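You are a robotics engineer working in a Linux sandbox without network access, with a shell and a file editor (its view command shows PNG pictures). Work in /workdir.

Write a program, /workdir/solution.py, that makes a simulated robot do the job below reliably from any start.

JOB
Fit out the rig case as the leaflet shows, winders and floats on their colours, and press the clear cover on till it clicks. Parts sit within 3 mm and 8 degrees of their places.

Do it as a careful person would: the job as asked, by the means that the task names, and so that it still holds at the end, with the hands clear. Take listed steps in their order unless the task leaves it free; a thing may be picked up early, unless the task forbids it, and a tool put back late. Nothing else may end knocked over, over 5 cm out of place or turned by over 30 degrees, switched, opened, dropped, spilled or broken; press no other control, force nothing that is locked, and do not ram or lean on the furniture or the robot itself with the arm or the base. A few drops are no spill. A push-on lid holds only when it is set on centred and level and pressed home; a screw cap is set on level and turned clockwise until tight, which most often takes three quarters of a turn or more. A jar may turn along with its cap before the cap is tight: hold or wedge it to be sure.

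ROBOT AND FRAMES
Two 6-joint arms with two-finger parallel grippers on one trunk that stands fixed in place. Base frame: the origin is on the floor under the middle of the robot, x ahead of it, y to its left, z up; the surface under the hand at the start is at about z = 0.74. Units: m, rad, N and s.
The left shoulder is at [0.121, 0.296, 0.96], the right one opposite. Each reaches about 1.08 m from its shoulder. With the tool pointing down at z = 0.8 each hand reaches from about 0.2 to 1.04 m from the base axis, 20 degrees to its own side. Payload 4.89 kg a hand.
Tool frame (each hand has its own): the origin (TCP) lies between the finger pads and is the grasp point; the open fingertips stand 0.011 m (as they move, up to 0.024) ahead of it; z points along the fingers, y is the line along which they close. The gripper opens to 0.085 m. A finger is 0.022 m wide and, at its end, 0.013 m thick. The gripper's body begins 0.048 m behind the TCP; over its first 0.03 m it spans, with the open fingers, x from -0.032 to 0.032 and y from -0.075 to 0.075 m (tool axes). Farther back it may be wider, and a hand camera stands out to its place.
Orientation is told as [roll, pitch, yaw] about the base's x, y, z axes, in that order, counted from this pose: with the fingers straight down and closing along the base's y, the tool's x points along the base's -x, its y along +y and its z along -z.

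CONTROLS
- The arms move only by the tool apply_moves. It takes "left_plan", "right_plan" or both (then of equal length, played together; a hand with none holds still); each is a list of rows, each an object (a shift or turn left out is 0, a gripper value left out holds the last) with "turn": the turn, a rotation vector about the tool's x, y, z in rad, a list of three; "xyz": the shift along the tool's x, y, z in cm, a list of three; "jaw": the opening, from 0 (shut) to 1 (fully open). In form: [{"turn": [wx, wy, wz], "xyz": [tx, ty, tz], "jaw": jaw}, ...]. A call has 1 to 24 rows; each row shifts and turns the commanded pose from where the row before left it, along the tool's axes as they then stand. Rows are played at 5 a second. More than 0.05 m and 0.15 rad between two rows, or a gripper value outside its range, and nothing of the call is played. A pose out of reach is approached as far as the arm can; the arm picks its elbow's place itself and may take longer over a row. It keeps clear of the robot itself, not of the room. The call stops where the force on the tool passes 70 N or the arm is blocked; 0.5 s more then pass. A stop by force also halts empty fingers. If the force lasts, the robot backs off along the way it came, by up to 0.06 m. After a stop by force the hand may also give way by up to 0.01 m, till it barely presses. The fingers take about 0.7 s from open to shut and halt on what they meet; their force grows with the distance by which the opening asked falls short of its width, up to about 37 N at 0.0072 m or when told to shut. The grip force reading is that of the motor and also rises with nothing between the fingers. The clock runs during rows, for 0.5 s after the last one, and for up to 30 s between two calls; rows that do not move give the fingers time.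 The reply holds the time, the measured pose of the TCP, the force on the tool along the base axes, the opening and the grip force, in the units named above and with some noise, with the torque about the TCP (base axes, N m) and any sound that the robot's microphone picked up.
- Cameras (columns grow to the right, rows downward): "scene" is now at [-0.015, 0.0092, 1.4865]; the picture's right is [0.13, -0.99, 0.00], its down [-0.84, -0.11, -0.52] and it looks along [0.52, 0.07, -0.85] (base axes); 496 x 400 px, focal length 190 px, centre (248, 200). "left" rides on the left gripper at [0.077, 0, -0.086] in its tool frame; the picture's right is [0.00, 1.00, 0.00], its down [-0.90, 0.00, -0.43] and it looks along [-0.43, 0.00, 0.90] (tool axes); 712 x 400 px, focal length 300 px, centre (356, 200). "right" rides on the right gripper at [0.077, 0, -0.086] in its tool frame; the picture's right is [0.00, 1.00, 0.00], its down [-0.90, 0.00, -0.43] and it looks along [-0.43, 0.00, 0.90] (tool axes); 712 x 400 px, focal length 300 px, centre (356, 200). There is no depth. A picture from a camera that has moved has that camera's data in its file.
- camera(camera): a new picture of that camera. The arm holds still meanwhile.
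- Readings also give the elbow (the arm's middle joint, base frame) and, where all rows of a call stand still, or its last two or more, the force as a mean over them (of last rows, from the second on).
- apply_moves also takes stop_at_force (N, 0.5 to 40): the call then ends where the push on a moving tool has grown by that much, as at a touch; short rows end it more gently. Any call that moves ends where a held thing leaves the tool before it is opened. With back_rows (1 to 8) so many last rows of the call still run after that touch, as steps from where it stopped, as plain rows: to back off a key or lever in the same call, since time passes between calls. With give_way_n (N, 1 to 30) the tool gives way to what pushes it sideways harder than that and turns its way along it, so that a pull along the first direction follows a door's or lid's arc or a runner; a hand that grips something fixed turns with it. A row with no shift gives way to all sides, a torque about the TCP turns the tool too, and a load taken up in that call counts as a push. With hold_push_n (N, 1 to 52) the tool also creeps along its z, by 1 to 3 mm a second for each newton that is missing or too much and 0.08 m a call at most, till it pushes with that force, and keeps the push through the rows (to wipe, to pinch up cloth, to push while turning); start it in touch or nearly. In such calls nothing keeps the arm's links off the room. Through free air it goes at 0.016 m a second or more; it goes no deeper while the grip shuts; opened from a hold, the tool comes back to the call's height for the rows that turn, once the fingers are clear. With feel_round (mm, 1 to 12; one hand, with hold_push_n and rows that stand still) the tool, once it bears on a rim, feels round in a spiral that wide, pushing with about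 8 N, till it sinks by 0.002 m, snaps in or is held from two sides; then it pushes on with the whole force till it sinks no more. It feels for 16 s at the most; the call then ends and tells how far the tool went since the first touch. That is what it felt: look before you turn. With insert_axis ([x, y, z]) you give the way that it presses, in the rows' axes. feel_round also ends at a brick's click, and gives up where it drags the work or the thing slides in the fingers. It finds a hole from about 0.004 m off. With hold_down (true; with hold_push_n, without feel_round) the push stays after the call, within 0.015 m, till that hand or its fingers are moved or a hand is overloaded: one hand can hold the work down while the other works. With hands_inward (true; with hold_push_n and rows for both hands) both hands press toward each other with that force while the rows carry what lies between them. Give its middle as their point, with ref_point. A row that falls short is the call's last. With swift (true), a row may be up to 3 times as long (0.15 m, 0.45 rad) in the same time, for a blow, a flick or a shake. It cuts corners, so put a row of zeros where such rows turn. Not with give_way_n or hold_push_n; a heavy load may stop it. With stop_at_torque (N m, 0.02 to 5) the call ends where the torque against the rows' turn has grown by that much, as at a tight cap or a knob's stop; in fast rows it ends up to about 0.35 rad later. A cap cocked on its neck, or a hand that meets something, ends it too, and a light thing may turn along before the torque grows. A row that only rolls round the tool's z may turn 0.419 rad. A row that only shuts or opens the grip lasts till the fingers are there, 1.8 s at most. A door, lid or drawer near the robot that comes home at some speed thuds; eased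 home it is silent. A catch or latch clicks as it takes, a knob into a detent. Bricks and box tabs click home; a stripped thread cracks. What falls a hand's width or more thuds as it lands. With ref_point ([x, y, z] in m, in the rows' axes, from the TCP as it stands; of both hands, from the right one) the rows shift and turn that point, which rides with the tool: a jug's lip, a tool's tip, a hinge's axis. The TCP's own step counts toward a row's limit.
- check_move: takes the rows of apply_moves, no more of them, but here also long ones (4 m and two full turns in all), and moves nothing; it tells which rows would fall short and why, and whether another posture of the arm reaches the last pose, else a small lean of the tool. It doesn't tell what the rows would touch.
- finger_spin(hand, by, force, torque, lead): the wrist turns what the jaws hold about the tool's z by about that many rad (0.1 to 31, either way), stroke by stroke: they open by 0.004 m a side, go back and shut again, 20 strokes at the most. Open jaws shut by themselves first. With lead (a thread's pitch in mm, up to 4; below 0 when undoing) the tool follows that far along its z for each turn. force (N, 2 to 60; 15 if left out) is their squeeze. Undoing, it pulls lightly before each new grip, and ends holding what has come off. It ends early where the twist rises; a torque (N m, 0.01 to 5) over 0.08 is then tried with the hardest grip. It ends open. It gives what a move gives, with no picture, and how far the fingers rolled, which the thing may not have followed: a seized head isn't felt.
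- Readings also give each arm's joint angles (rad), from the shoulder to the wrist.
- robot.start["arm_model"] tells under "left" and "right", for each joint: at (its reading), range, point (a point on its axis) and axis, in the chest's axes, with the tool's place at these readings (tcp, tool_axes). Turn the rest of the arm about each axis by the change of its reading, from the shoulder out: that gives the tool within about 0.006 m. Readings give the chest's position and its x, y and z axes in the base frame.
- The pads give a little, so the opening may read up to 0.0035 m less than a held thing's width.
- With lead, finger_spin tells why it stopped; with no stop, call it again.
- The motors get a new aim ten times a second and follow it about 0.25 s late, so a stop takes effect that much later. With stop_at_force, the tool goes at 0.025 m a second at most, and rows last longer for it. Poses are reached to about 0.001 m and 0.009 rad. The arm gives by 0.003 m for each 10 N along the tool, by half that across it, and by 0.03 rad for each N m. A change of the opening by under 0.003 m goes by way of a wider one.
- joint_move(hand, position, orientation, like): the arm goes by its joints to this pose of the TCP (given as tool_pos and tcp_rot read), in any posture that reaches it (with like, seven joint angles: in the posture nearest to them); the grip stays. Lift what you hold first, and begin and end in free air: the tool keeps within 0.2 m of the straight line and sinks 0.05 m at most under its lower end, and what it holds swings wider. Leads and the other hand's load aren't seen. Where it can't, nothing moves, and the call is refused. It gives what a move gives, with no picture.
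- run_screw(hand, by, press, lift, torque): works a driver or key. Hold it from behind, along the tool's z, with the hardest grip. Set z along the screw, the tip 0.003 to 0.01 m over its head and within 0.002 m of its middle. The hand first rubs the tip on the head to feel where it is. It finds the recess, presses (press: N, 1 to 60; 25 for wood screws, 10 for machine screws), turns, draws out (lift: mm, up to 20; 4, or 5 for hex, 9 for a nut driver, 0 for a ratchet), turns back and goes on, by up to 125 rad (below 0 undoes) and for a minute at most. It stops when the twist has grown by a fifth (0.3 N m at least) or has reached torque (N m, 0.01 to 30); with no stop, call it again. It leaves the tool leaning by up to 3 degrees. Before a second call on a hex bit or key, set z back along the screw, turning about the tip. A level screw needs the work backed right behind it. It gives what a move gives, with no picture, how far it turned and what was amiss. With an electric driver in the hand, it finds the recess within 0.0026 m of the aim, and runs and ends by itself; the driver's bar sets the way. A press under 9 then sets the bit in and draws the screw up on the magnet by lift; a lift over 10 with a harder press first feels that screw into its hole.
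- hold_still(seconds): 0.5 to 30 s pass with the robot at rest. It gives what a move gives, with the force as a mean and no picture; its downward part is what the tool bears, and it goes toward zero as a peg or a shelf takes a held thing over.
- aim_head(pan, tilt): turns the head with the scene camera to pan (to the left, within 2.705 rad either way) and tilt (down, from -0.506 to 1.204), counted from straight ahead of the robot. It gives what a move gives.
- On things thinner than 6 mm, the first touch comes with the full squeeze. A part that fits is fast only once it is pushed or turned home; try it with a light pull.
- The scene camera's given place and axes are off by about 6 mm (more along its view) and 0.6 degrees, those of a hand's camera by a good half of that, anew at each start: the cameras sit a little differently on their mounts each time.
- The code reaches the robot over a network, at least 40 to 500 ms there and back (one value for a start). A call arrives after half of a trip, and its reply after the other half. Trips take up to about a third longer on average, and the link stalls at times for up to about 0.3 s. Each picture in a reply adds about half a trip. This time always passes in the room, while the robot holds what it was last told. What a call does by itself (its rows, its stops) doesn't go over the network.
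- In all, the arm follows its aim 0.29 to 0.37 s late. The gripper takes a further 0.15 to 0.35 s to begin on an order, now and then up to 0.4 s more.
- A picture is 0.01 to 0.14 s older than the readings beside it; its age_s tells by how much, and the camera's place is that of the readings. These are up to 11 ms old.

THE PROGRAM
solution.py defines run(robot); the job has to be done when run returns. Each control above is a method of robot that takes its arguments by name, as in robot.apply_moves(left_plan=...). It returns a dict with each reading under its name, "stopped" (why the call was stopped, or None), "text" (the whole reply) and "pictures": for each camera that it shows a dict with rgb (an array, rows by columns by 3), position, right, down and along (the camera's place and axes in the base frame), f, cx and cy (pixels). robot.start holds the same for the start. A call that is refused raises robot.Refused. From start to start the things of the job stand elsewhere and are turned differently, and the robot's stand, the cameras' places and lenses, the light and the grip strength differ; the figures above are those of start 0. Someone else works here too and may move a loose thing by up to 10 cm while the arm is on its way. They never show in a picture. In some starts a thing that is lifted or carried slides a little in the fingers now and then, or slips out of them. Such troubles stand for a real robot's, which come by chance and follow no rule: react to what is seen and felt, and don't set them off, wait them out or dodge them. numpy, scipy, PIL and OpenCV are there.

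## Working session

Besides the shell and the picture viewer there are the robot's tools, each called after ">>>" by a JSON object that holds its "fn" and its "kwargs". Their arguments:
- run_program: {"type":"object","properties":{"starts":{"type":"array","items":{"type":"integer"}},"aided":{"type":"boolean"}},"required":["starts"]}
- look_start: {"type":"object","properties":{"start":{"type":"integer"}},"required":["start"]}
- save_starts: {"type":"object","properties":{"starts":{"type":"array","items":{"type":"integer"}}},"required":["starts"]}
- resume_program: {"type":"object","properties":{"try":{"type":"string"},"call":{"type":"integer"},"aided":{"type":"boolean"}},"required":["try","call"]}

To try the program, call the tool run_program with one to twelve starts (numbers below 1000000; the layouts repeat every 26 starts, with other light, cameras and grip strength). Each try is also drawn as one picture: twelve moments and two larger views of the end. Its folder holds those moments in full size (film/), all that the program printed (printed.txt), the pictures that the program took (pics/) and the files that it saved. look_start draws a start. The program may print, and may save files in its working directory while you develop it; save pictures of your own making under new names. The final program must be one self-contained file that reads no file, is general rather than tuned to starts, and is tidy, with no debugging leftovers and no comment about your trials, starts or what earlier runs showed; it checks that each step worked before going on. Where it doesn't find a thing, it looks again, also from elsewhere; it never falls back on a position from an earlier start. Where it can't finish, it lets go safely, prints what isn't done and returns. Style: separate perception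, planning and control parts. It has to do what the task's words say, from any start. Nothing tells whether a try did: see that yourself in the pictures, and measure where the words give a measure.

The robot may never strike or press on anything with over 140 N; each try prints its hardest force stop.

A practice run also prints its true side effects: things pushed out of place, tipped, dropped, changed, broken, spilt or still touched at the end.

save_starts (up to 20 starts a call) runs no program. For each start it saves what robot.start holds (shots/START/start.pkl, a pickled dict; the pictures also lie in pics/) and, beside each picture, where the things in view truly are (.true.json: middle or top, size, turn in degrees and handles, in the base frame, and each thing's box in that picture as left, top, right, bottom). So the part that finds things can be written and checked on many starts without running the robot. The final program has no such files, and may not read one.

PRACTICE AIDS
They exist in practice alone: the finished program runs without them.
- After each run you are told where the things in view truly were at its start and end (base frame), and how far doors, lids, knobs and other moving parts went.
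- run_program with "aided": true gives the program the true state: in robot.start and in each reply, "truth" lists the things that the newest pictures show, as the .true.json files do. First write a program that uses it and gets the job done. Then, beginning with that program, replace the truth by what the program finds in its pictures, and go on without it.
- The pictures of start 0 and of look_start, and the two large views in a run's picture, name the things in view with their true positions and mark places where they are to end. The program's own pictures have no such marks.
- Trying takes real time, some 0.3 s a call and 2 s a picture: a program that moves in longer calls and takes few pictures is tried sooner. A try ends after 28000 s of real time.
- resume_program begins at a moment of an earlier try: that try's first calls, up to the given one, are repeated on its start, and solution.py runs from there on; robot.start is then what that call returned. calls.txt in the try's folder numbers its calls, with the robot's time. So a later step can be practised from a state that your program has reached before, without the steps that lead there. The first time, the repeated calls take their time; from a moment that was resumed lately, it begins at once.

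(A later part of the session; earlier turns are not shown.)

```bash
cd /workdir && ls && ls dev runs | head -120 && cat /tmp/d1.txt /tmp/d2.txt 2>/dev/null | tail; wc -l src/*
```

```text
build.sh
dev
pics
runs
shots
solution.py
src
start0
tab.py
v
dev:
ba.py
ba2.py
base.py
cal.pk
collect.py
ds.py
dump.py
ed.py
ex.py
ex_020_start29.pk
ex_020_start33.pk
ex_020_start52.pk
ex_020_start92.pk
ex_021_start115.pk
ex_021_start118.pk
ex_021_start120.pk
ex_021_start122.pk
ex_021_start129.pk
exp.py
faults.py
fits.pk
lead.pk
lg.sh
lib.py
mk_notes.py
mk_pairs.py
mont.py
pl.py
prof.py
reach.py
reach2.py
reach3.py
rp.py
sinker_true.pk
sol_021.py
sol_022.py
surveys.pk
t1.py
t2.py
t3.py
t4.py
t5.py
t_board.py
t_board2.py
t_case.py
t_case2.py
t_cmd.py
t_cmd2.py
t_cmd3.py
t_cmd4.py
t_cmd5.py
t_col.py
t_cov.py
t_cov2.py
t_cov3.py
t_cue.py
t_dbg.py
t_draw.py
t_ex.py
t_false.py
t_held.py
t_kf.py
t_kf2.py
t_lead.py
t_lead2.py
t_ly.py
t_mc.py
t_pairs.py
t_parts.py
t_plan.py
t_pres.py
t_q.py
t_reach.py
t_reach2.py
t_reach3.py
t_reach4.py
t_reach5.py
t_search.py
t_show.py
t_sink.py
t_slide.py
t_stuck.py
t_surv.py
t_ter.py
t_top.py
t_why.py
t_x.py
t_zoom.py
up.py
vis0.py
wrap.py

runs:
002_start1
004_start0
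005_start0
006_start0
006_start24
006_start5
007_start0
007_start3
008_start24
009_start27
009_start43
010_start27
011_start26
011_start28
011_start30
011_start31
011_start34
011_start38
011_start39
011_start40
011_start41
011_start48
011_start50
012_start0
012_start1
013_start0
    94 src/a_geometry.py
    72 src/b1_models.py
    81 src/b2_shapes.py
    49 src/b3_places.py
   183 src/c1_camera.py
   119 src/c2_case.py
   172 src/c3_things.py
   303 src/c4_scene.py
    93 src/d_kinematics.py
    75 src/e1_terrain.py
   286 src/e2_grasps.py
   233 src/f_hand.py
   215 src/g_lookout.py
   342 src/h_job.py
  2317 total
```

```bash
cd /workdir && ps aux | grep python | head; ls runs | tail -40; cat src/a_geometry.py src/b1_models.py src/b2_shapes.py src/b3_places.py
```

```text
agent     1693  0.0  0.0   4320  2692 ?        S    17:00   0:00 grep python
016_start67
016_start69
017_start52
017_start54
017_start56
017_start60
017_start71
017_start76
017_start92
017_start95
018_start0
019_start0
020_start29
020_start33
020_start52
020_start92
021_start104
021_start107
021_start109
021_start110
021_start111
021_start114
021_start115
021_start118
021_start120
021_start122
021_start124
021_start129
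022_start133
022_start135
022_start136
022_start137
022_start139
022_start140
022_start141
022_start142
022_start143
022_start146
022_start148
022_start150
import functools
import itertools

import cv2
import numpy as np
from scipy.spatial.transform import Rotation

MM = 1e-3
UP = np.array([0.0, 0.0, 1.0])
TOOL_DOWN = np.diag([-1.0, 1.0, -1.0])
HANDS = ("left", "right")


# ---------------------------------------------------------------- geometry

def unit(v):
    v = np.asarray(v, float)
    return v / np.maximum(np.linalg.norm(v, axis=-1, keepdims=True), 1e-12)


def wrap(angle):
    return (angle + np.pi) % (2 * np.pi) - np.pi


def turn(vector):
    """Rotation matrix (or a stack of them) of a rotation vector."""
    return Rotation.from_rotvec(vector).as_matrix()


def turn_vector(matrix):
    return Rotation.from_matrix(matrix).as_rotvec()


def yawed(angle):
    return turn(np.multiply.outer(angle, UP))


def swing(source, target):
    """Rotation vector of the shortest turn from one direction to another."""
    axis = np.cross(source, target)
    sine = np.linalg.norm(axis)
    if sine < 1e-9:
        if np.dot(source, target) > 0:
            return np.zeros(3)
        return np.pi * unit(np.cross(source, np.eye(3)[np.argmin(np.abs(source))]))
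    return axis / sine * np.arctan2(sine, np.dot(source, target))


def angle_between(a, b):
    return float(np.arccos(np.clip(np.dot(unit(a), unit(b)), -1, 1)))


class Pose:
    """A rigid placement: origin p and axes R (as columns)."""

    def __init__(self, p=(0, 0, 0), R=None):
        self.p = np.array(p, float)
        self.R = np.eye(3) if R is None else np.array(R, float)

    def __matmul__(self, other):
        return Pose(self.p + self.R @ other.p, self.R @ other.R)

    def inverse(self):
        return Pose(-self.R.T @ self.p, self.R.T)

    def outward(self, points):
        """Own coordinates to outer ones."""
        return np.asarray(points) @ self.R.T + self.p

    def inward(self, points):
        return (np.asarray(points) - self.p) @ self.R

    def shifted(self, shift):
        return Pose(self.p + shift, self.R)

    def nudged(self, step):
        """Shifted by step[:3] and turned about its origin by step[3:]."""
        return Pose(self.p + step[:3], turn(step[3:]) @ self.R)

    def step_to(self, other):
        """The step that nudges this pose onto the other."""
        return np.r_[other.p - self.p, turn_vector(other.R @ self.R.T)]

    @property
    def axis(self):
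        return self.R[:, 2]

    @property
    def yaw(self):
        return float(np.arctan2(self.R[1, 0], self.R[0, 0]))


def level_pose(x, y, z, yaw):
    return Pose([x, y, z], yawed(yaw))


# ---------------------------------------------------------------- shapes of the things

TABLE = 0.74
FULL_OPENING = 0.085

# The case, in mm from its middle on the table. Rings are x, y, top and outer radius.
CUPS = np.array([[-93.1, -38, 21.5, 11.15], [-56, -38, 21.5, 13.15], [-15, -38, 21.5, 15.15]])
POSTS = np.array([[50, -38, 19.5, 8.1], [92, -38, 19.5, 8.1]])
TUB_RING = np.array([87, 36, 17.5, 25.2])
RINGS = np.vstack([CUPS, POSTS, TUB_RING])
POCKETS = np.array([[-97.0 + 34 * k, 36] for k in range(5)])
POCKET_SIDE = (11.5, 20.0, 22.4)
RIM = (119.8, 71.9, 22.7)


def circle(count):
    angles = np.arange(count) * 2 * np.pi / count
    return np.stack([np.cos(angles), np.sin(angles), np.zeros(count)], 1)


def case_edges():
    """Points on the outer top edges of the case's walls, with their outward directions."""
    points, outward = [], []
    for x, y, top, radius in RINGS:
        rays = circle(int(3 * radius) + 8)
        points.append([x, y, top] + radius * rays)
        outward.append(rays)

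    def straight(middle, direction, half, spacing):
        along = np.cross(UP, direction)
        points.append(middle + np.outer(np.arange(-half, half + 0.01, spacing), along))
        outward.append(np.tile(direction, (len(points[-1]), 1)))

    for sign in (-1.0, 1.0):
        straight([sign * RIM[0], 0, RIM[2]], [sign, 0, 0], 65, 5)
        straight([0, sign * RIM[1], RIM[2]], [0, sign, 0], 115, 5)
        for x, y in POCKETS:
            straight([x + sign * POCKET_SIDE[0], y, POCKET_SIDE[2]], [sign, 0, 0], 16, 4)
    return np.vstack(points) * MM, np.vstack(outward)


def in_walls(points):
    """Whether any of these points of the case's frame lies within one of its walls."""
    flat, height = points[:, None, :2] / MM, points[:, 2:] / MM
    across, along = np.moveaxis(np.abs(flat - POCKETS), 2, 0)
    walls = (((np.abs(flat) - RIM[:2]).max(2), RIM[2]),
             (np.where(along < POCKET_SIDE[1], across - POCKET_SIDE[0], 1), POCKET_SIDE[2]),
             (np.linalg.norm(flat - RINGS[:, :2], axis=2) - RINGS[:, 3], RINGS[:, 2]))
    return any(((-2.5 < beyond) & (beyond < 0) & (height < top - 1)).any() for beyond, top in walls)


def box_corners(low, high):
    return np.array(list(itertools.product(*zip(low, high))), float)


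def fingertip_lead(opening):
    """How far the fingertips stand ahead of the TCP at this opening."""
    sine = (opening / 2 - 5.2 * MM) / (57.15 * MM)
    return 24.4 * MM - 57.15 * MM * (1 - np.sqrt(1 - sine ** 2))


def finger_boxes(opening):
    """Boxes (low and high corner, tool frame) round both fingers and their links."""
    pad, tip = opening / 2 / MM, fingertip_lead(opening) / MM
    boxes = [((-11, pad, tip - 6), (11, pad + 10, tip)),
             ((-11, pad, tip - 42), (11, pad + 13, tip - 6)),
             ((-18, max(pad - 6, 0), tip - 58), (18, pad + 33, tip - 40)),
             ((-19, 0, -100), (19, max(pad + 33, 66), tip - 54))]
    mirrored = [((a[0], -b[1], a[2]), (b[0], -a[1], b[2])) for a, b in boxes]
    return np.array(boxes + mirrored) * MM


def lathe(profile):
    """Points on the rings of a profile of (radius, height) in mm."""
    return np.vstack([radius * circle(40) + [0, 0, height] for radius, height in profile]) * MM


def block(length, width, low, high, x=0.0, y=0.0):
    return box_corners((x - length / 2, y - width / 2, low), (x + length / 2, y + width / 2, high)) * MM


def ring(radius, top, x, y):
    return lathe([(radius, 0), (radius, top)]) + [x * MM, y * MM, 0]


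def pocket(x, y, floor):
    return [block(23, 40, 0, floor + 18, x, y), block(17, 54, 0, floor + 12, x, y)]


class Shape:
    """A thing's form round its middle: convex pieces, each with the paints that it shows.

    Round things have their axis along z, long ones their length along x."""

    def __init__(self, kind, size, pieces):
        self.kind, self.pieces = kind, pieces
        self.size = np.array(size) * MM
        self.points = np.vstack([points for points, _ in pieces])
        self.reach = np.linalg.norm(self.points, axis=1).max()
        self.round = kind in ("winder", "tub", "sinker", "float")

    def depth(self, axes):
        """How far it reaches below its middle when turned like this."""
        return -(self.points @ axes[2]).min()


def winder(colour):
    profile = [(25.2, -8), (26, -7.2), (26, 7.2), (25.2, 8)]
    return Shape("winder", (52, 52, 16), [(lathe(profile), (colour, "line"))])


def sinker(diameter):
    radius, half = diameter / 2, 11 + diameter / 2
    profile = [(radius - 1, -half), (radius, 1 - half), (radius, half - 14), (2.5, half - 5)]
    return Shape("sinker", (diameter, diameter, 2 * half), [(lathe(profile), ("lead",))])


def bobber(colour):
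    body = [(3, -13), (9, -7.5), (12.4, 1), (12.4, 9), (9, 17.5), (3, 22)]
    return Shape("float", (25, 25, 54), [(lathe(body), (colour,)),
                                         (lathe([(2.5, -27), (2.5, -13)]), ("black",)),
                                         (lathe([(1.5, 22), (1.5, 27)]), ("black",))])


def cover():
    bar = np.vstack([block(88.5, 12, 30.5, 40.5), block(85.5, 15, 30.5, 40.5), block(85.5, 12, 29, 42)])
    posts = [block(10, 13, 16, 29, x) for x in (-38.5, 38.5)]
    return Shape("cover", (247, 151, 84), [(piece, ("black",)) for piece in (bar, *posts)])


def divider(length):
    return Shape("divider", (length, 4, 42), [(block(length, 4, -21, 21), ("white", "pale"))])


SHAPES = {
    "long divider": divider(231),
    "short divider": divider(65),
    **{f"{colour} winder": winder(colour) for colour in ("red", "orange", "yellow", "green", "blue")},
    "tub": Shape("tub", (42, 42, 34), [(lathe([(21, 10), (21, 17)]), ("blue",)),
                                       (lathe([(20, -17), (20, 10)]), ("white", "pale"))]),
    "small sinker": sinker(14),
    "medium sinker": sinker(18),
    "large sinker": sinker(22),
    "orange float": bobber("orange"),
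    "white float": bobber("white"),
    "cover": cover(),
}
BOARD = Shape("board", (340, 280, 9), [(block(340, 280, 0, 9), ("wood",))])
BOARD_TOP = TABLE + 9 * MM
HOLDERS = {"long divider": (0.0, 0.02, 0.03), "short divider": (-0.07, -0.105, 0.03)}
LEAFLET_WIDTH, LEAFLET_DEPTH, LEAFLET_HEIGHT = 0.42, 0.19, 0.265

BOARD_BODIES = ([BOARD.points] + [body for x in (-110, -55, 0, 55, 110) for body in pocket(x, 95, 9)]
                + [ring(8.5, 24, x, -40) for x in (-65, 130)]
                + [ring(radius, 17.5, x, -40) for x, radius in ((-130, 13.5), (0, 11.5), (65, 15.5))]
                + [block(10, 14, 0, 26, x, y) for x, y in ((-97, -105), (-43, -105), (-98, 20), (98, 20))])
CASE_FLOOR = 5
CASE_BLOCK = block(247, 151, 0, 23)
CASE_BODIES = ([block(247, 151, 0, CASE_FLOOR)]
               + [block(6.5, 151, 0, 23, x=x) for x in (-120.2, 120.2)]
               + [block(247, 6.5, 0, 23, y=y) for y in (-72.2, 72.2)]
               + [block(8, 11, 0, 23, x=x) for x in (-113, 113)]
               + [block(11, 8, 0, 23, 18, y) for y in (-65, -7)]
               + [body for x, y in POCKETS for body in pocket(x, y, CASE_FLOOR)]
               + [ring(radius, top, x, y) for x, y, top, radius in RINGS])
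COVER_BLOCK = block(247, 151, -42, 20)
COVER_LEDGE = 12
WINDER_COLOURS = ("red", "orange", "yellow", "green", "blue")
FLOAT_COLOURS = ("orange", "white")
SINKERS = ("small sinker", "medium sinker", "large sinker")

# How far each kind goes down into its holder, and how far short of the bottom the fingers must leave it.
SEAT_DEPTH = {"divider": 17.7 * MM, "winder": 17.4 * MM, "tub": 12.5 * MM, "sinker": 16.5 * MM,
              "float": 14.5 * MM, "cover": 10.7 * MM}
SHORT_FALL = {"small sinker": 7.5 * MM, "medium sinker": 3.5 * MM}


def upright(shape):
    """The axes of a thing that stands as it does in the case."""
    return turn([0, np.pi / 2, 0]) if shape.kind == "winder" else np.eye(3)


def bulk(name):
    """Points round all of a thing, also where it is clear."""
    return np.vstack([COVER_BLOCK, SHAPES[name].points]) if name == "cover" else SHAPES[name].points


def seats(pocket_colours, post_colours):
    """Each thing's place in the case, given the colours of the pockets and posts in their order."""
    spots = {"long divider": (0, 0), "short divider": (18, -35.5), "tub": TUB_RING[:2], "cover": (0, 0),
             **dict(zip(SINKERS, CUPS[:, :2])),
             **{f"{colour} winder": spot for colour, spot in zip(pocket_colours, POCKETS)},
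             **{f"{colour} float": spot for colour, spot in zip(post_colours, POSTS[:, :2])}}
    places = {}
    for name, spot in spots.items():
        shape = SHAPES[name]
        axes = yawed(np.pi / 2) if name == "short divider" else upright(shape)
        height = shape.size[2] / 2 + COVER_LEDGE * MM if name == "cover" else shape.depth(axes) + CASE_FLOOR * MM
        places[name] = Pose([*np.multiply(spot, MM), height], axes)
    return places
```

```bash
cd /workdir && cat src/h_job.py
```

```text
# ---------------------------------------------------------------- control: carrying one thing

FEELING_ROUND = np.vstack([np.zeros((1, 3)), 1.2 * circle(4), 2.3 * circle(8)[[1, 5, 3, 7, 0, 4, 2, 6]]]) * MM


def held_in(tool, thing, grip):
    """The thing's pose in the tool's frame once the fingers have shut on it, which centres it between them."""
    held = tool.inverse() @ thing
    held.p[1] = grip.tool.inverse().p[1]
    return held


class Carry:
    """Carries out a planned transfer of one thing."""

    def __init__(self, lookout, name, transfer):
        self.lookout, self.scene, self.name, self.shape = lookout, lookout.scene, name, SHAPES[name]
        self.transfer, self.hand = transfer, lookout.hands[transfer.hand]
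        self.held = transfer.grip.tool.inverse()
        self.bottomed = False

    def take(self):
        """Grip the thing and lift it."""
        scene, hand, name, stance = self.scene, self.hand, self.name, self.transfer.take
        if not hand.travel(stance.tool):
            raise Setback("there is no way to it")
        score, pose = scene.refit(name, [hand.look()], scene.poses[name], NEAR)
        note("confirm", name, score, pose)  #DBG
        if score < 0.55 * SURE[self.shape.kind]:
            raise Setback("it isn't where it was")
        free = hand.descend(stance.tool.shifted(0.024 * UP), 4, 4 * MM)
        if free:
            hand.line_up(stance.tool, 0.8 * MM)
            free = hand.lower(stance.tool.p[2], 3, 2 * MM)
        if not free and hand.tool.p[2] > stance.tool.p[2] + 2 * MM:
            print("   touched", (hand.tool.p - stance.tool.p) * 1000)  #DBG
            raise Obstruction("the fingers touched something on the way down", hand.name, stance.tool)
        if self.transfer.grip.feel:
            self.feel_down()
        hand.set_opening(0)
        self.held = held_in(hand.tool, stance.thing, self.transfer.grip)
        print("   width", hand.opening, self.transfer.grip.width, hand.read("gripper_force"))  #DBG
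        self.check_width()
        note("gripped", name, 0, hand.tool @ self.held)  #DBG
        hand.load, hand.load_width = self.held.outward(bulk(name)), self.transfer.grip.width
        hand.rise()

    def feel_down(self):
        """Touch what the thing lies on, and rise by as much as the fingertips advance when they shut."""
        hand, stance, grip = self.hand, self.transfer.take, self.transfer.grip
        advance = fingertip_lead(grip.width) - fingertip_lead(stance.opening)
        free = hand.lower(stance.tool.p[2] - grip.feel - advance, 2.5, 0.8 * MM)
        print("   felt", free, (hand.tool.p - stance.tool.p) * 1000, advance * 1000, hand.read("force"))  #DBG
        hand.lift(np.clip(stance.tool.p[2] - 1.5 * MM - hand.tool.p[2], 0, advance - 0.3 * MM))

    def pass_on(self):
        """Hand the thing over to the other hand, and have that bring it into its place."""
        giver, give, transfer = self.hand, self.transfer.leave, self.transfer.follows
        taker, take = self.lookout.hands[transfer.hand], transfer.take
        taker.set_opening(take.opening)
        if not giver.travel(give.thing @ self.held.inverse()):
            raise Setback("there is no way to the other hand", giver.name, give.tool)
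        pose = giver.tool @ self.held @ give.thing.inverse() @ take.thing
        goal = pose @ transfer.grip.tool
        if not taker.travel(goal.shifted(-0.05 * goal.axis)):
            raise Setback("the other hand can't get to it", taker.name, take.tool)
        note("meeting", self.name, 0, pose); taker.look()  #DBG
        try:
            taker.shift(taker.tool.step_to(goal.shifted(-0.03 * goal.axis)))
            if not taker.move(straight(taker.aim.pose, goal.p - taker.tool.p, 4 * MM), 1, stop_at_force=4):
                raise Setback("the other hand touched it too soon")
            held = held_in(taker.tool, pose, transfer.grip)
            taker.set_opening(0)
            print("   handover", taker.opening, taker.read("force"), giver.read("force"))  #DBG
            if abs(taker.opening - transfer.grip.width) > 2 * MM:
                raise Setback("the other hand didn't get hold of it")
        except Setback:
            taker.back_off(take.opening)
            raise
        self.transfer, self.hand, self.held = transfer, taker, held
        taker.load, taker.load_width = held.outward(bulk(self.name)), transfer.grip.width
        giver.back_off(give.opening)
        self.lookout.use(taker)
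        self.insert()

    def check_width(self):
        """Make sure that the fingers have the right thing; the sinkers are told apart by their width."""
        scene, width = self.scene, self.hand.opening
        if self.name in SINKERS and self.transfer.grip.width == self.shape.size[0]:
            for other in set(SINKERS) - scene.seated:
                if abs(width - SHAPES[other].size[0]) < MM:
                    scene.felt.add(other)
                    scene.relabel(self.name, other, scene.poses[self.name])
        if abs(width - self.transfer.grip.width) > (4 if self.transfer.grip.feel else 2) * MM:
            self.hand.let_go(self.transfer.take.opening)
            scene.doubt(self.name)
            raise Setback("the grip had the wrong width", self.hand.name, self.transfer.take.tool)

    def leave(self, stance):
        self.scene.poses[self.name] = self.hand.tool @ self.held
        self.hand.let_go(stance.opening)

    def set_down(self):
        """Leave the thing on a free spot."""
        hand, stance = self.hand, self.transfer.leave
        goal = stance.thing @ self.held.inverse()
        if not hand.travel(goal):
            raise Setback("there is no way to the free spot")
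        free = hand.descend(goal.shifted(-1.5 * MM * UP), 2, 0.8 * MM)
        print("   set down", free, (hand.tool.p - goal.p) * 1000)  #DBG
        self.leave(stance)

    def put_back(self):
        """Leave the thing where it was taken, or else right below the hand."""
        hand, stance = self.lookout.use(self.hand), self.transfer.home
        goal = stance.thing @ self.held.inverse()
        if hand.travel(goal):
            self.thread(goal, 0.018, np.eye(3))
        else:
            hand.lower(TABLE, 3, 2 * MM)
        self.leave(stance)

    def thread(self, goal, depth, axes, beyond=3 * MM):
        """Lower the thing into a holder this deep; where it lands on the rim, feel round for the way in."""
        hand, stops, offsets = self.hand, [], list(FEELING_ROUND @ axes.T)
        while offsets and len(stops) < 18:
            target = goal.shifted(offsets[0])
            hand.line_up(target)
            free = hand.lower(goal.p[2] - beyond, 5, 1.2 * MM)
            miss = hand.tool.p - target.p
            print("   thread", free, offsets[0] * 1000, miss * 1000, hand.read("force"))  #DBG
            stops.append(miss[2])
            repeats = 5 if self.shape.kind == "divider" else 2
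            slid = len(stops) >= repeats and np.ptp(stops[-repeats:]) < MM and miss[2] < depth - 3 * MM
            if free or slid or miss[2] < 2.8 * MM:
                self.bottomed = free or miss[2] < 2.8 * MM
                return True
            if np.hypot(*miss[:2]) < 0.7 * MM or len(stops) > 2:
                offsets.pop(0)
            hand.lift(2.5 * MM)
        return False

    def insert(self):
        """Bring the thing into its place in the case, and leave it there."""
        scene, hand, name, stance = self.scene, self.hand, self.name, self.transfer.leave
        place, fall = scene.case.inverse() @ stance.thing, SHORT_FALL.get(name, 0)
        depth = SEAT_DEPTH[self.shape.kind] - fall
        aside = [0, -3 * MM * (name == "short divider"), depth + 5 * MM]
        goal = lambda shift=0: scene.case @ place.shifted(shift) @ self.held.inverse()
        for _ in range(3):
            if not hand.travel(goal()):
                raise Setback("there is no way to the case")
            if self.case_stays():
                if not hand.descend(goal(aside), 4, 3 * MM):
                    hand.lift(3 * MM)
                if self.case_stays():
                    break
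        else:
            raise Setback("the case doesn't stay put")
        if not self.thread(goal(), depth, scene.case.R, 0 if fall else 3 * MM):
            raise Setback("it doesn't go into its place")
        if name == "cover":
            self.press_home(goal())
        self.leave(stance)

    def case_stays(self):
        """Look at the case, which is loose; False if it has been moved."""
        pose, before = self.hand.tool @ self.held, self.scene.case.outward(CASE_BLOCK)
        note("held", self.name, 0, pose)  #DBG
        self.lookout.track_case(self.hand.look(), [pose.outward(points) for points, _ in self.shape.pieces])
        return np.abs(self.scene.case.outward(CASE_BLOCK) - before).max() < 6 * MM

    def press_home(self, goal):
        hand = self.hand
        for force in (32, 40):
            hand.lower(goal.p[2] - 0.015, force, MM)
            print("   pressed", force, (hand.tool.p - goal.p) * 1000, hand.sounds[-3:])  #DBG
            if any("snap" in sound or "click" in sound for sound in hand.sounds[-4:]):
                return
        raise NoClick("it doesn't click")


# ---------------------------------------------------------------- control: the job

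class Job:
    def __init__(self, robot):
        readings = dict(robot.start)
        self.hands = {name: Hand(robot, name, readings) for name in HANDS}
        self.lookout = Lookout(self.hands)
        self.scene = self.lookout.scene
        self.shunned = []

    def planner(self, name, without=()):
        planner = Planner({hand.name: hand.arm for hand in self.lookout.ready_hands()}, self.scene, name, without)
        planner.refused += self.shunned
        return planner

    def checked(self, planner, plan):
        """The first transfer of this planning function that the robot itself finds within reach, or None."""
        for _ in range(14):
            transfer = plan()
            if transfer is None:
                break
            hand = self.lookout.use(self.hands[transfer.hand])
            hand.set_opening(transfer.take.opening)
            short = [stance.tool for stance in (transfer.take, transfer.leave) if not hand.can_reach(stance.tool)]
            print("   plan", transfer.hand, round(transfer.cost, 1), transfer.grip.cost, "refused", len(short))  #DBG
            if not short:
                return transfer
            planner.refused += [(hand.name, tool) for tool in short]
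        return None

    def carry_out(self, name, transfer, ending):
        """Take the thing and end with this step. After a setback the hand is left empty and clear."""
        carry = Carry(self.lookout, name, transfer)
        try:
            try:
                carry.take()
                ending(carry)
            except Setback:
                if carry.hand.holding:
                    carry.put_back()
                raise
        finally:
            hand = carry.hand
            if hand.load_width:
                note("lost", name, 0, hand.tool)  #DBG
                pose = hand.tool @ carry.held
                self.scene.poses[name] = Pose([*pose.p[:2], TABLE + 0.02], pose.R)
                hand.let_go(hand.opening + 0.008)
        return carry

    def make_room(self, name):
        """Move a loose neighbour away that keeps the fingers from this thing; False if there is none."""
        scene, start = self.scene, self.scene.poses[name]
        gaps = {other: np.linalg.norm(pose.p - start.p) for other, pose in scene.poses.items()
                if other != name and other not in scene.seated and SHAPES[other].round}
        for other in sorted(gaps, key=gaps.get):
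            if gaps[other] < 0.08 + SHAPES[name].reach and self.planner(name, [other]).can_take(start) and self.lookout.locate(other):
                planner = self.planner(other)
                transfer = self.checked(planner, lambda: planner.stopover(scene.poses[other], scene.seat(other), start.p))
                if transfer is not None:
                    print("   moving aside", other)  #DBG
                    self.carry_out(other, transfer, Carry.set_down)
                    return True
        return False

    def advance(self, name):
        """Bring a thing that has just been seen one step nearer to its place; False if there is no way."""
        scene, planner = self.scene, self.planner(name)
        start, seat = scene.poses[name], scene.seat(name).shifted(SHORT_FALL.get(name, 0) * UP)
        transfer = self.checked(planner, lambda: planner.transfer(start, [seat]))
        if transfer is None and name in HOLDERS:
            transfer = self.checked(planner, lambda: planner.handover(start, seat))
        if transfer is not None:
            carry = self.carry_out(name, transfer, Carry.pass_on if transfer.follows else Carry.insert)
            self.check_seats([name], [carry.hand.look()], wary=not carry.bottomed)
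            return True
        transfer = self.checked(planner, lambda: planner.stopover(start, seat)) if SHAPES[name].round else None
        if transfer is not None:
            self.carry_out(name, transfer, Carry.set_down)
            return True
        return self.make_room(name)

    def check_seats(self, names, views, wary=False):
        """Count as seated those of these things that the views, or else a closer look, find in their places."""
        scene = self.scene
        self.lookout.track_case(views[-1])
        for name in names:
            scene.seated.add(name)
            scene.move_case(scene.case)
            doubtful = wary or not scene.shows_seated(name, views)
            if doubtful and self.lookout.locate(name) and not scene.at_seat(name, scene.poses[name]):
                print(f"{name}: it isn't in its place")
                scene.seated.remove(name)
            scene.move_case(scene.case)

    def fit_part(self, name):
        """Go on with one thing till it sits in its place or nothing more can be done about it."""
        scene = self.scene
        self.shunned, scene.doubted = [], []
        for _ in range(10):
            try:
                if name in scene.seated:
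                    return
                if not self.lookout.locate(name):
                    print(f"{name}: it can't be found")
                    return
                if name != "cover" and scene.at_seat(name, scene.poses[name]):
                    scene.seated.add(name)
                elif not self.advance(name):
                    print(f"{name}: the fingers can't get at it")
                    if not (self.shunned or scene.doubt(name)):
                        return
                    self.shunned = []
            except Setback as setback:
                print(f"{name}: {setback}")
                if isinstance(setback, NoClick):
                    return
                if setback.tool is not None:
                    self.shunned.append((setback.hand, setback.tool))
                if isinstance(setback, Obstruction):
                    point = setback.tool.p
                    self.lookout.find_loose(self.lookout.survey(point, 0.14), point, 0.14)

    def do(self):
        scene, parts = self.scene, [name for name in SHAPES if name != "cover"]
        if not self.lookout.get_bearings():
            return
        for name, pose in self.scene.poses.items(): note("survey", name, 0, pose)  #DBG
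        for _ in range(3):
            for name in parts:
                self.fit_part(name)
            views = self.lookout.case_views(self.lookout.ready_hands()[0], CALIBRATION_VIEWS[::2])
            if views:
                self.check_seats([name for name in parts if name in scene.seated], views)
            if scene.seated.issuperset(parts):
                self.fit_part("cover")
            if "cover" in scene.seated:
                return

    def withdraw(self):
        """Set down what a hand may still hold, and bring the hands out of the way."""
        for hand in self.hands.values():
            if hand.holding:
                hand.lower(TABLE, 3, 2 * MM)
                hand.let_go(hand.opening + 0.008)
        self.lookout.hand.park()


def run(robot):
    job = Job(robot)
    for step in (job.do, job.withdraw):
        try:
            step()
        except Exception as trouble:
            print("CRASH " + traceback.format_exc()[-1500:])  #DBG
            print(f"Gave up: {trouble}")
    undone = [name for name in SHAPES if name not in job.scene.seated]
    print("Not in place: " + ", ".join(undone) if undone else "The rig case is fitted out and closed.")
```

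```bash
cd /workdir && cat src/g_lookout.py src/e1_terrain.py
```

```text
# ---------------------------------------------------------------- control: looking round

LOOK_DOWN = 0.44
OVERVIEWS = ((0.5, 0.22, 0.25), (0.42, 0.15, LOOK_DOWN), (0.45, 0.45, 0.3))
CALIBRATION_VIEWS = ((0.0, 0.3, 0.0), (1.5, 0.1, 0.06), (1.5, 0.2, -0.08), (0.0, 0.0, 0.08),
                     (-1.5, 0.2, 0.08), (-1.5, 0.0, -0.06))
SURE = {"winder": 0.55, "tub": 0.55, "float": 0.44, "sinker": 0.42, "divider": 0.45, "cover": 0.45}


def leaning(yaw, pitch):
    return yawed(yaw) @ turn([0, pitch, 0]) @ TOOL_DOWN


def camera_at(hand, place, axes):
    """The tool pose with these axes that brings the hand's camera to this place."""
    return Pose(place - axes @ hand.camera.mount.p, axes)


class Lookout:
    """Takes the hand cameras round and keeps the scene up to date."""

    def __init__(self, hands):
        self.hands, self.scene = hands, Scene()
        self.calibrated = {}
        self.hand = hands["right"]

    def use(self, hand):
        """Make this the working hand; the other one gets out of its way."""
        for other in self.hands.values():
            if other is not hand:
                other.park()
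        self.hand = hand
        return hand

    def view_from(self, hand, poses):
        """A list with the view from the first of these poses that the hand gets to, or an empty one."""
        for pose in list(itertools.compress(poses, hand.arm.inverse(poses)[1] > 0.1))[:8]:
            if self.use(hand).travel(pose):
                return [hand.look()]
        return []

    def ready_hands(self):
        return sorted(self.calibrated.values(), key=lambda hand: hand is not self.hand)

    def overview(self, hand, stations):
        return [view for x, y, pitch in stations for view in
                self.view_from(hand, [camera_at(hand, [x, y * hand.side, TABLE + 0.51], leaning(0, pitch))])]

    def case_views(self, hand, stations=CALIBRATION_VIEWS):
        """Views of the case from all round."""
        case, views = self.scene.case, []
        for yaw, pitch, aside in stations:
            poses = []
            for spin in (0, 0.4, -0.4):
                axes = leaning(wrap(2 * case.yaw + np.pi) / 2 + yaw + spin, pitch)
                right, down, along = (axes @ hand.camera.mount.R).T
                poses.append(camera_at(hand, case.p - 0.22 * along + 0.04 * down + aside * right, axes))
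            views += self.view_from(hand, poses)
        return views

    def calibrate(self, hand):
        """Refine the hand camera's mount and white balance on the empty case, and read its colours."""
        scene = self.scene
        for _ in range(3):
            views = self.case_views(hand)
            if len(views) < 4:
                return
            case, score = fit_mount(views, scene.case.p)
            print("calibrated", hand.name, len(views), round(score, 2))  #DBG
            if score > 0.75:
                hand.camera.gains = white_balance(views, case)
                scene.case, scene.seats = case, seats(*read_colours(views, case))
                self.calibrated[hand.name] = hand
                return
            scene.case = spot_case(views[-2:], *around(case.p, 0.13), (-8 * MM, 0, 8 * MM))
            hand.camera.mount = hand.camera.given

    def get_bearings(self):
        """Find the case and the board, calibrate the cameras, and survey the table."""
        scene, overviews = self.scene, []
        for stations in (OVERVIEWS[:2], OVERVIEWS[2:]):
            for hand in (self.hands["right"], self.hands["left"]):
                views = self.overview(hand, stations)
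                overviews += views
                if scene.case is None:
                    fits = [fit_case([view], [spot_case([view], *WORK_AREA)])[::-1] for view in views]
                    print("case", [round(f[0], 2) for f in fits])  #DBG
                    score, case = best_of(fits)
                    scene.case = case if score > 0.4 else None
                if scene.case is not None and hand.name not in self.calibrated:
                    self.calibrate(hand)
            scene.board = find_board(overviews) if self.calibrated else None
            if scene.board is not None:
                break
        else:
            return False
        views = self.survey(scene.board.p, 0.3)
        scene.leaflet = find_leaflet(overviews + views, scene.board)
        scene.assign(["cover"], scene.search(overviews, ["cover"], *WORK_AREA))
        for name, place in HOLDERS.items():
            scene.assign([name], [(*scene.refit(name, views, scene.board @ Pose(place)), name)])
        self.find_loose(views, scene.board.p, 0.32)
        return True

    def find_loose(self, views, middle, radius):
        """Look anew for all round parts that were last seen within this radius, or not at all."""
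        scene = self.scene
        for kinds in (("winder", "tub"), ("float",), ("sinker",)):
            names = [name for name in SHAPES if SHAPES[name].kind in kinds and name not in scene.seated
                     and (name not in scene.poses or np.abs(scene.poses[name].p - middle)[:2].max() < radius - 0.02)]
            scene.assign(names, scene.search(views, names, *around(middle, radius)))

    def survey(self, middle, radius):
        """Views from straight above that cover this radius round a point."""
        spread = radius - 0.13
        offsets = ((-0.45, 0.75), (0.4, 0.75), (1.0, 0.6), (1.0, -0.7), (0.4, -0.85), (-0.45, -0.85))
        if spread < 0.05:
            spread, offsets = 0.06, ((-0.5, 1.0), (1.0, 0.0), (-0.5, -1.0))
        views = []
        for offset in offsets:
            x, y = middle[:2] + spread * np.array(offset)
            for hand in self.ready_hands():
                place = [max(x, 0.27), y, TABLE + 0.36]
                taken = self.view_from(hand, [camera_at(hand, place, leaning(yaw, LOOK_DOWN)) for yaw in (0, 0.6, -0.6)])
                views += taken
                if taken:
                    break
        return views

    def close_views(self, point, facings, height):
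        """Views from close over the point, taken from well apart and near these yaws."""
        for hand in self.ready_hands():
            views = []
            for facing in facings:
                yaws = sorted(np.arange(-np.pi, np.pi, np.pi / 8), key=lambda yaw: abs(wrap(yaw - facing)))
                poses = [Pose([point[0] + ahead, point[1], height], leaning(yaw, 0))
                         for ahead in (0, 0.025, 0.05) for yaw in yaws]
                views += self.view_from(hand, [pose for pose in poses if all(
                    angle_between(pose.R[:, 0], view.tool.R[:, 0]) > 1.1 for view in views)])
            if len(views) == len(facings):
                return views
        return []

    def examine(self, name, guess, wary=True):
        """Look closely for the thing near this pose; True if it is there."""
        scene, shape = self.scene, SHAPES[name]
        facing, apart = (0.0, 0.7) if shape.round else (wrap(2 * guess.yaw) / 2, 1.0)
        height = max(TABLE + 0.125, guess.outward(shape.points)[:, 2].max() + 0.075)
        views = self.close_views(guess.p, (facing - apart, facing + apart), height)
        if views and scene.off_board(guess.p) < 0.02:
            scene.track_board(views)
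        if views and scene.in_case(guess.p, 0.05):
            self.track_case(views[-1])
        score, pose = scene.fit_closely(name, views, guess)
        note("examine", name, score, pose)  #DBG
        if score < SURE[shape.kind]:
            return False
        if wary and name in SINKERS and name not in scene.felt:
            for other in set(SINKERS) - {name, *scene.seated, *scene.felt}:
                rival, place = scene.fit_round(other, scene.sights(views, pose.p, [name, other]), pose.p, closely=True)
                note("rival", other, rival, place)  #DBG
                if rival > score + 0.07 and np.linalg.norm(place.p - pose.p) < 0.008:
                    scene.relabel(name, other, place)
                    return name in scene.poses and self.examine(name, scene.poses.pop(name), wary=False)
        scene.poses[name] = pose
        scene.refresh(views, pose.p, name)
        return True

    def sightings(self, name, last):
        """Lists of fits of a missing thing, from ever farther round where it was last."""
        scene = self.scene

        def surveyed(middle, radius):
            return scene.search(self.survey(middle, radius), [name], *around(middle, radius))

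        def in_case():
            views = self.case_views(self.ready_hands()[0], CALIBRATION_VIEWS[:5])
            return scene.search_case(views, name) if views and SHAPES[name].round and self.track_case(views[0]) else []

        near_case = last is not None and scene.in_case(last.p, 0.06)
        if last is not None:
            yield surveyed(last.p, 0.14)
        if near_case and name not in SINKERS:
            yield in_case()
        for middle in (scene.case.p, scene.board.p) if near_case else (scene.board.p, scene.case.p):
            yield surveyed(middle, 0.32)
        if not near_case or name in SINKERS:
            yield in_case()

    def locate(self, name):
        """Find the thing where it was last seen, else nearby, else anywhere; True if it is found."""
        last = self.scene.poses.pop(name, None)
        if last is not None and self.examine(name, last):
            return True
        for fits in self.sightings(name, last):
            for score, pose, _ in ranked(fits)[:3]:
                note("sighted", name, score, pose)  #DBG
                if score > 0.8 * FOUND[SHAPES[name].kind] and self.examine(name, pose):
                    return True
        return False

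    def track_case(self, view, hidden=()):
        """Update the case's pose from a view; False if the view doesn't show it well enough."""
        scene = self.scene
        bodies = scene.bodies() + list(hidden)
        case, score = fit_case([view], [scene.case], bodies)
        if score < 0.6:
            case, score = max((case, score), fit_case([view], [spot_case([view], *around(case.p, 0.13))], hidden),
                              key=lambda fit: fit[1])
        note("case", "case", score, case)  #DBG
        if score > 0.45:
            scene.move_case(case)
        return score > 0.45


# ---------------------------------------------------------------- planning: free room

HAND_BODY = np.array([((-32, -45, -100), (32, 45, -48)), ((-52, -17, -116), (-30, 17, -79)),
                      ((30, -16, -116), (97, 16, -82)), ((-36, -36, -200), (36, 36, -100))]) * MM
WRIST_RADIUS = 0.07


def box_surface(low, high, spacing):
    lines = [np.linspace(a, b, int(np.ceil((b - a) / spacing)) + 1) for a, b in zip(low, high)]
    points = np.stack(np.meshgrid(*lines), -1).reshape(-1, 3)
    return points[(np.isclose(points, low) | np.isclose(points, high)).any(1)]


@functools.cache
def hand_surface(opening_mm):
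    """Points (tool frame) all over the hand at this opening."""
    fingers = finger_boxes(opening_mm * MM)
    return np.vstack([box_surface(*box, (3 if box[1, 2] > -0.02 else 6) * MM) for box in fingers]
                     + [box_surface(*box, 9 * MM) for box in HAND_BODY])


def hand_corners(opening):
    return np.vstack([box_corners(*box) for box in (*finger_boxes(opening), *HAND_BODY)])


def obstacles(scene, without):
    """Convex bodies round all that is known to stand on the table."""
    bodies = [*map(scene.case.outward, CASE_BODIES), *map(scene.board.outward, BOARD_BODIES), *scene.bodies(without)]
    if "cover" in scene.poses and "cover" not in without:
        bodies.append(scene.poses["cover"].outward(COVER_BLOCK))
    if scene.leaflet is not None:
        for share in np.arange(0, 1, 0.05):
            left, right = (LEAFLET_WIDTH / 2 + (0.01 if share < limit else 0.8) for limit in (0.9, 0.3))
            corners = box_corners((-left, share * LEAFLET_DEPTH - 0.005, 0),
                                  (right, LEAFLET_DEPTH + 0.1, (share + 0.05) * LEAFLET_HEIGHT))
            bodies.append(scene.leaflet.outward(corners))
    return bodies


class Terrain:
    """How high things stand on the table, in mm on a 1 mm grid, widened by each of the margins."""

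    CORNER, CELLS = np.array([-0.1, -0.9]), (1800, 1400)
    MARGINS = (1, 2, 3, 5, 8)

    def __init__(self, bodies):
        heights = np.zeros(self.CELLS, np.uint8)
        for corners in sorted(bodies, key=lambda corners: corners[:, 2].max()):
            hull = cv2.convexHull(np.round((corners[:, :2] - self.CORNER) / MM).astype(np.int32))
            cv2.fillConvexPoly(heights, hull, int(np.clip((corners[:, 2].max() - TABLE) / MM + 0.5, 0, 255)))
        self.heights = heights
        self.widened = [cv2.dilate(heights, cv2.getStructuringElement(cv2.MORPH_ELLIPSE, (2 * margin + 1,) * 2))
                        for margin in self.MARGINS]
        self.coarse = cv2.dilate(heights, np.ones((2 * int(WRIST_RADIUS / MM),) * 2, np.uint8))

    def level(self, heights, points):
        cells = np.round((points[..., :2] - self.CORNER) / MM).astype(int)
        return TABLE + MM * heights[cells[..., 1].clip(0, self.CELLS[0] - 1), cells[..., 0].clip(0, self.CELLS[1] - 1)]

    def room(self, points):
        """The widest margin (mm) by which the points keep clear, when lowered to their place."""
        points = points[points[:, 2] < self.level(self.widened[-1], points) + 0.8 * MM]
        room = 0
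        for margin, heights in zip(self.MARGINS, self.widened):
            if (points[:, 2] < self.level(heights, points) + 0.8 * MM).any():
                break
            room = margin
        return room

    def clears_wrist(self, joints):
        """For rows of joint points: whether forearm and wrist stay over everything."""
        points = np.concatenate([joints[:, 3:], (joints[:, 2:3] + joints[:, 3:4]) / 2], 1)
        return (points[..., 2] - WRIST_RADIUS > self.level(self.coarse, points)).all(1)
```

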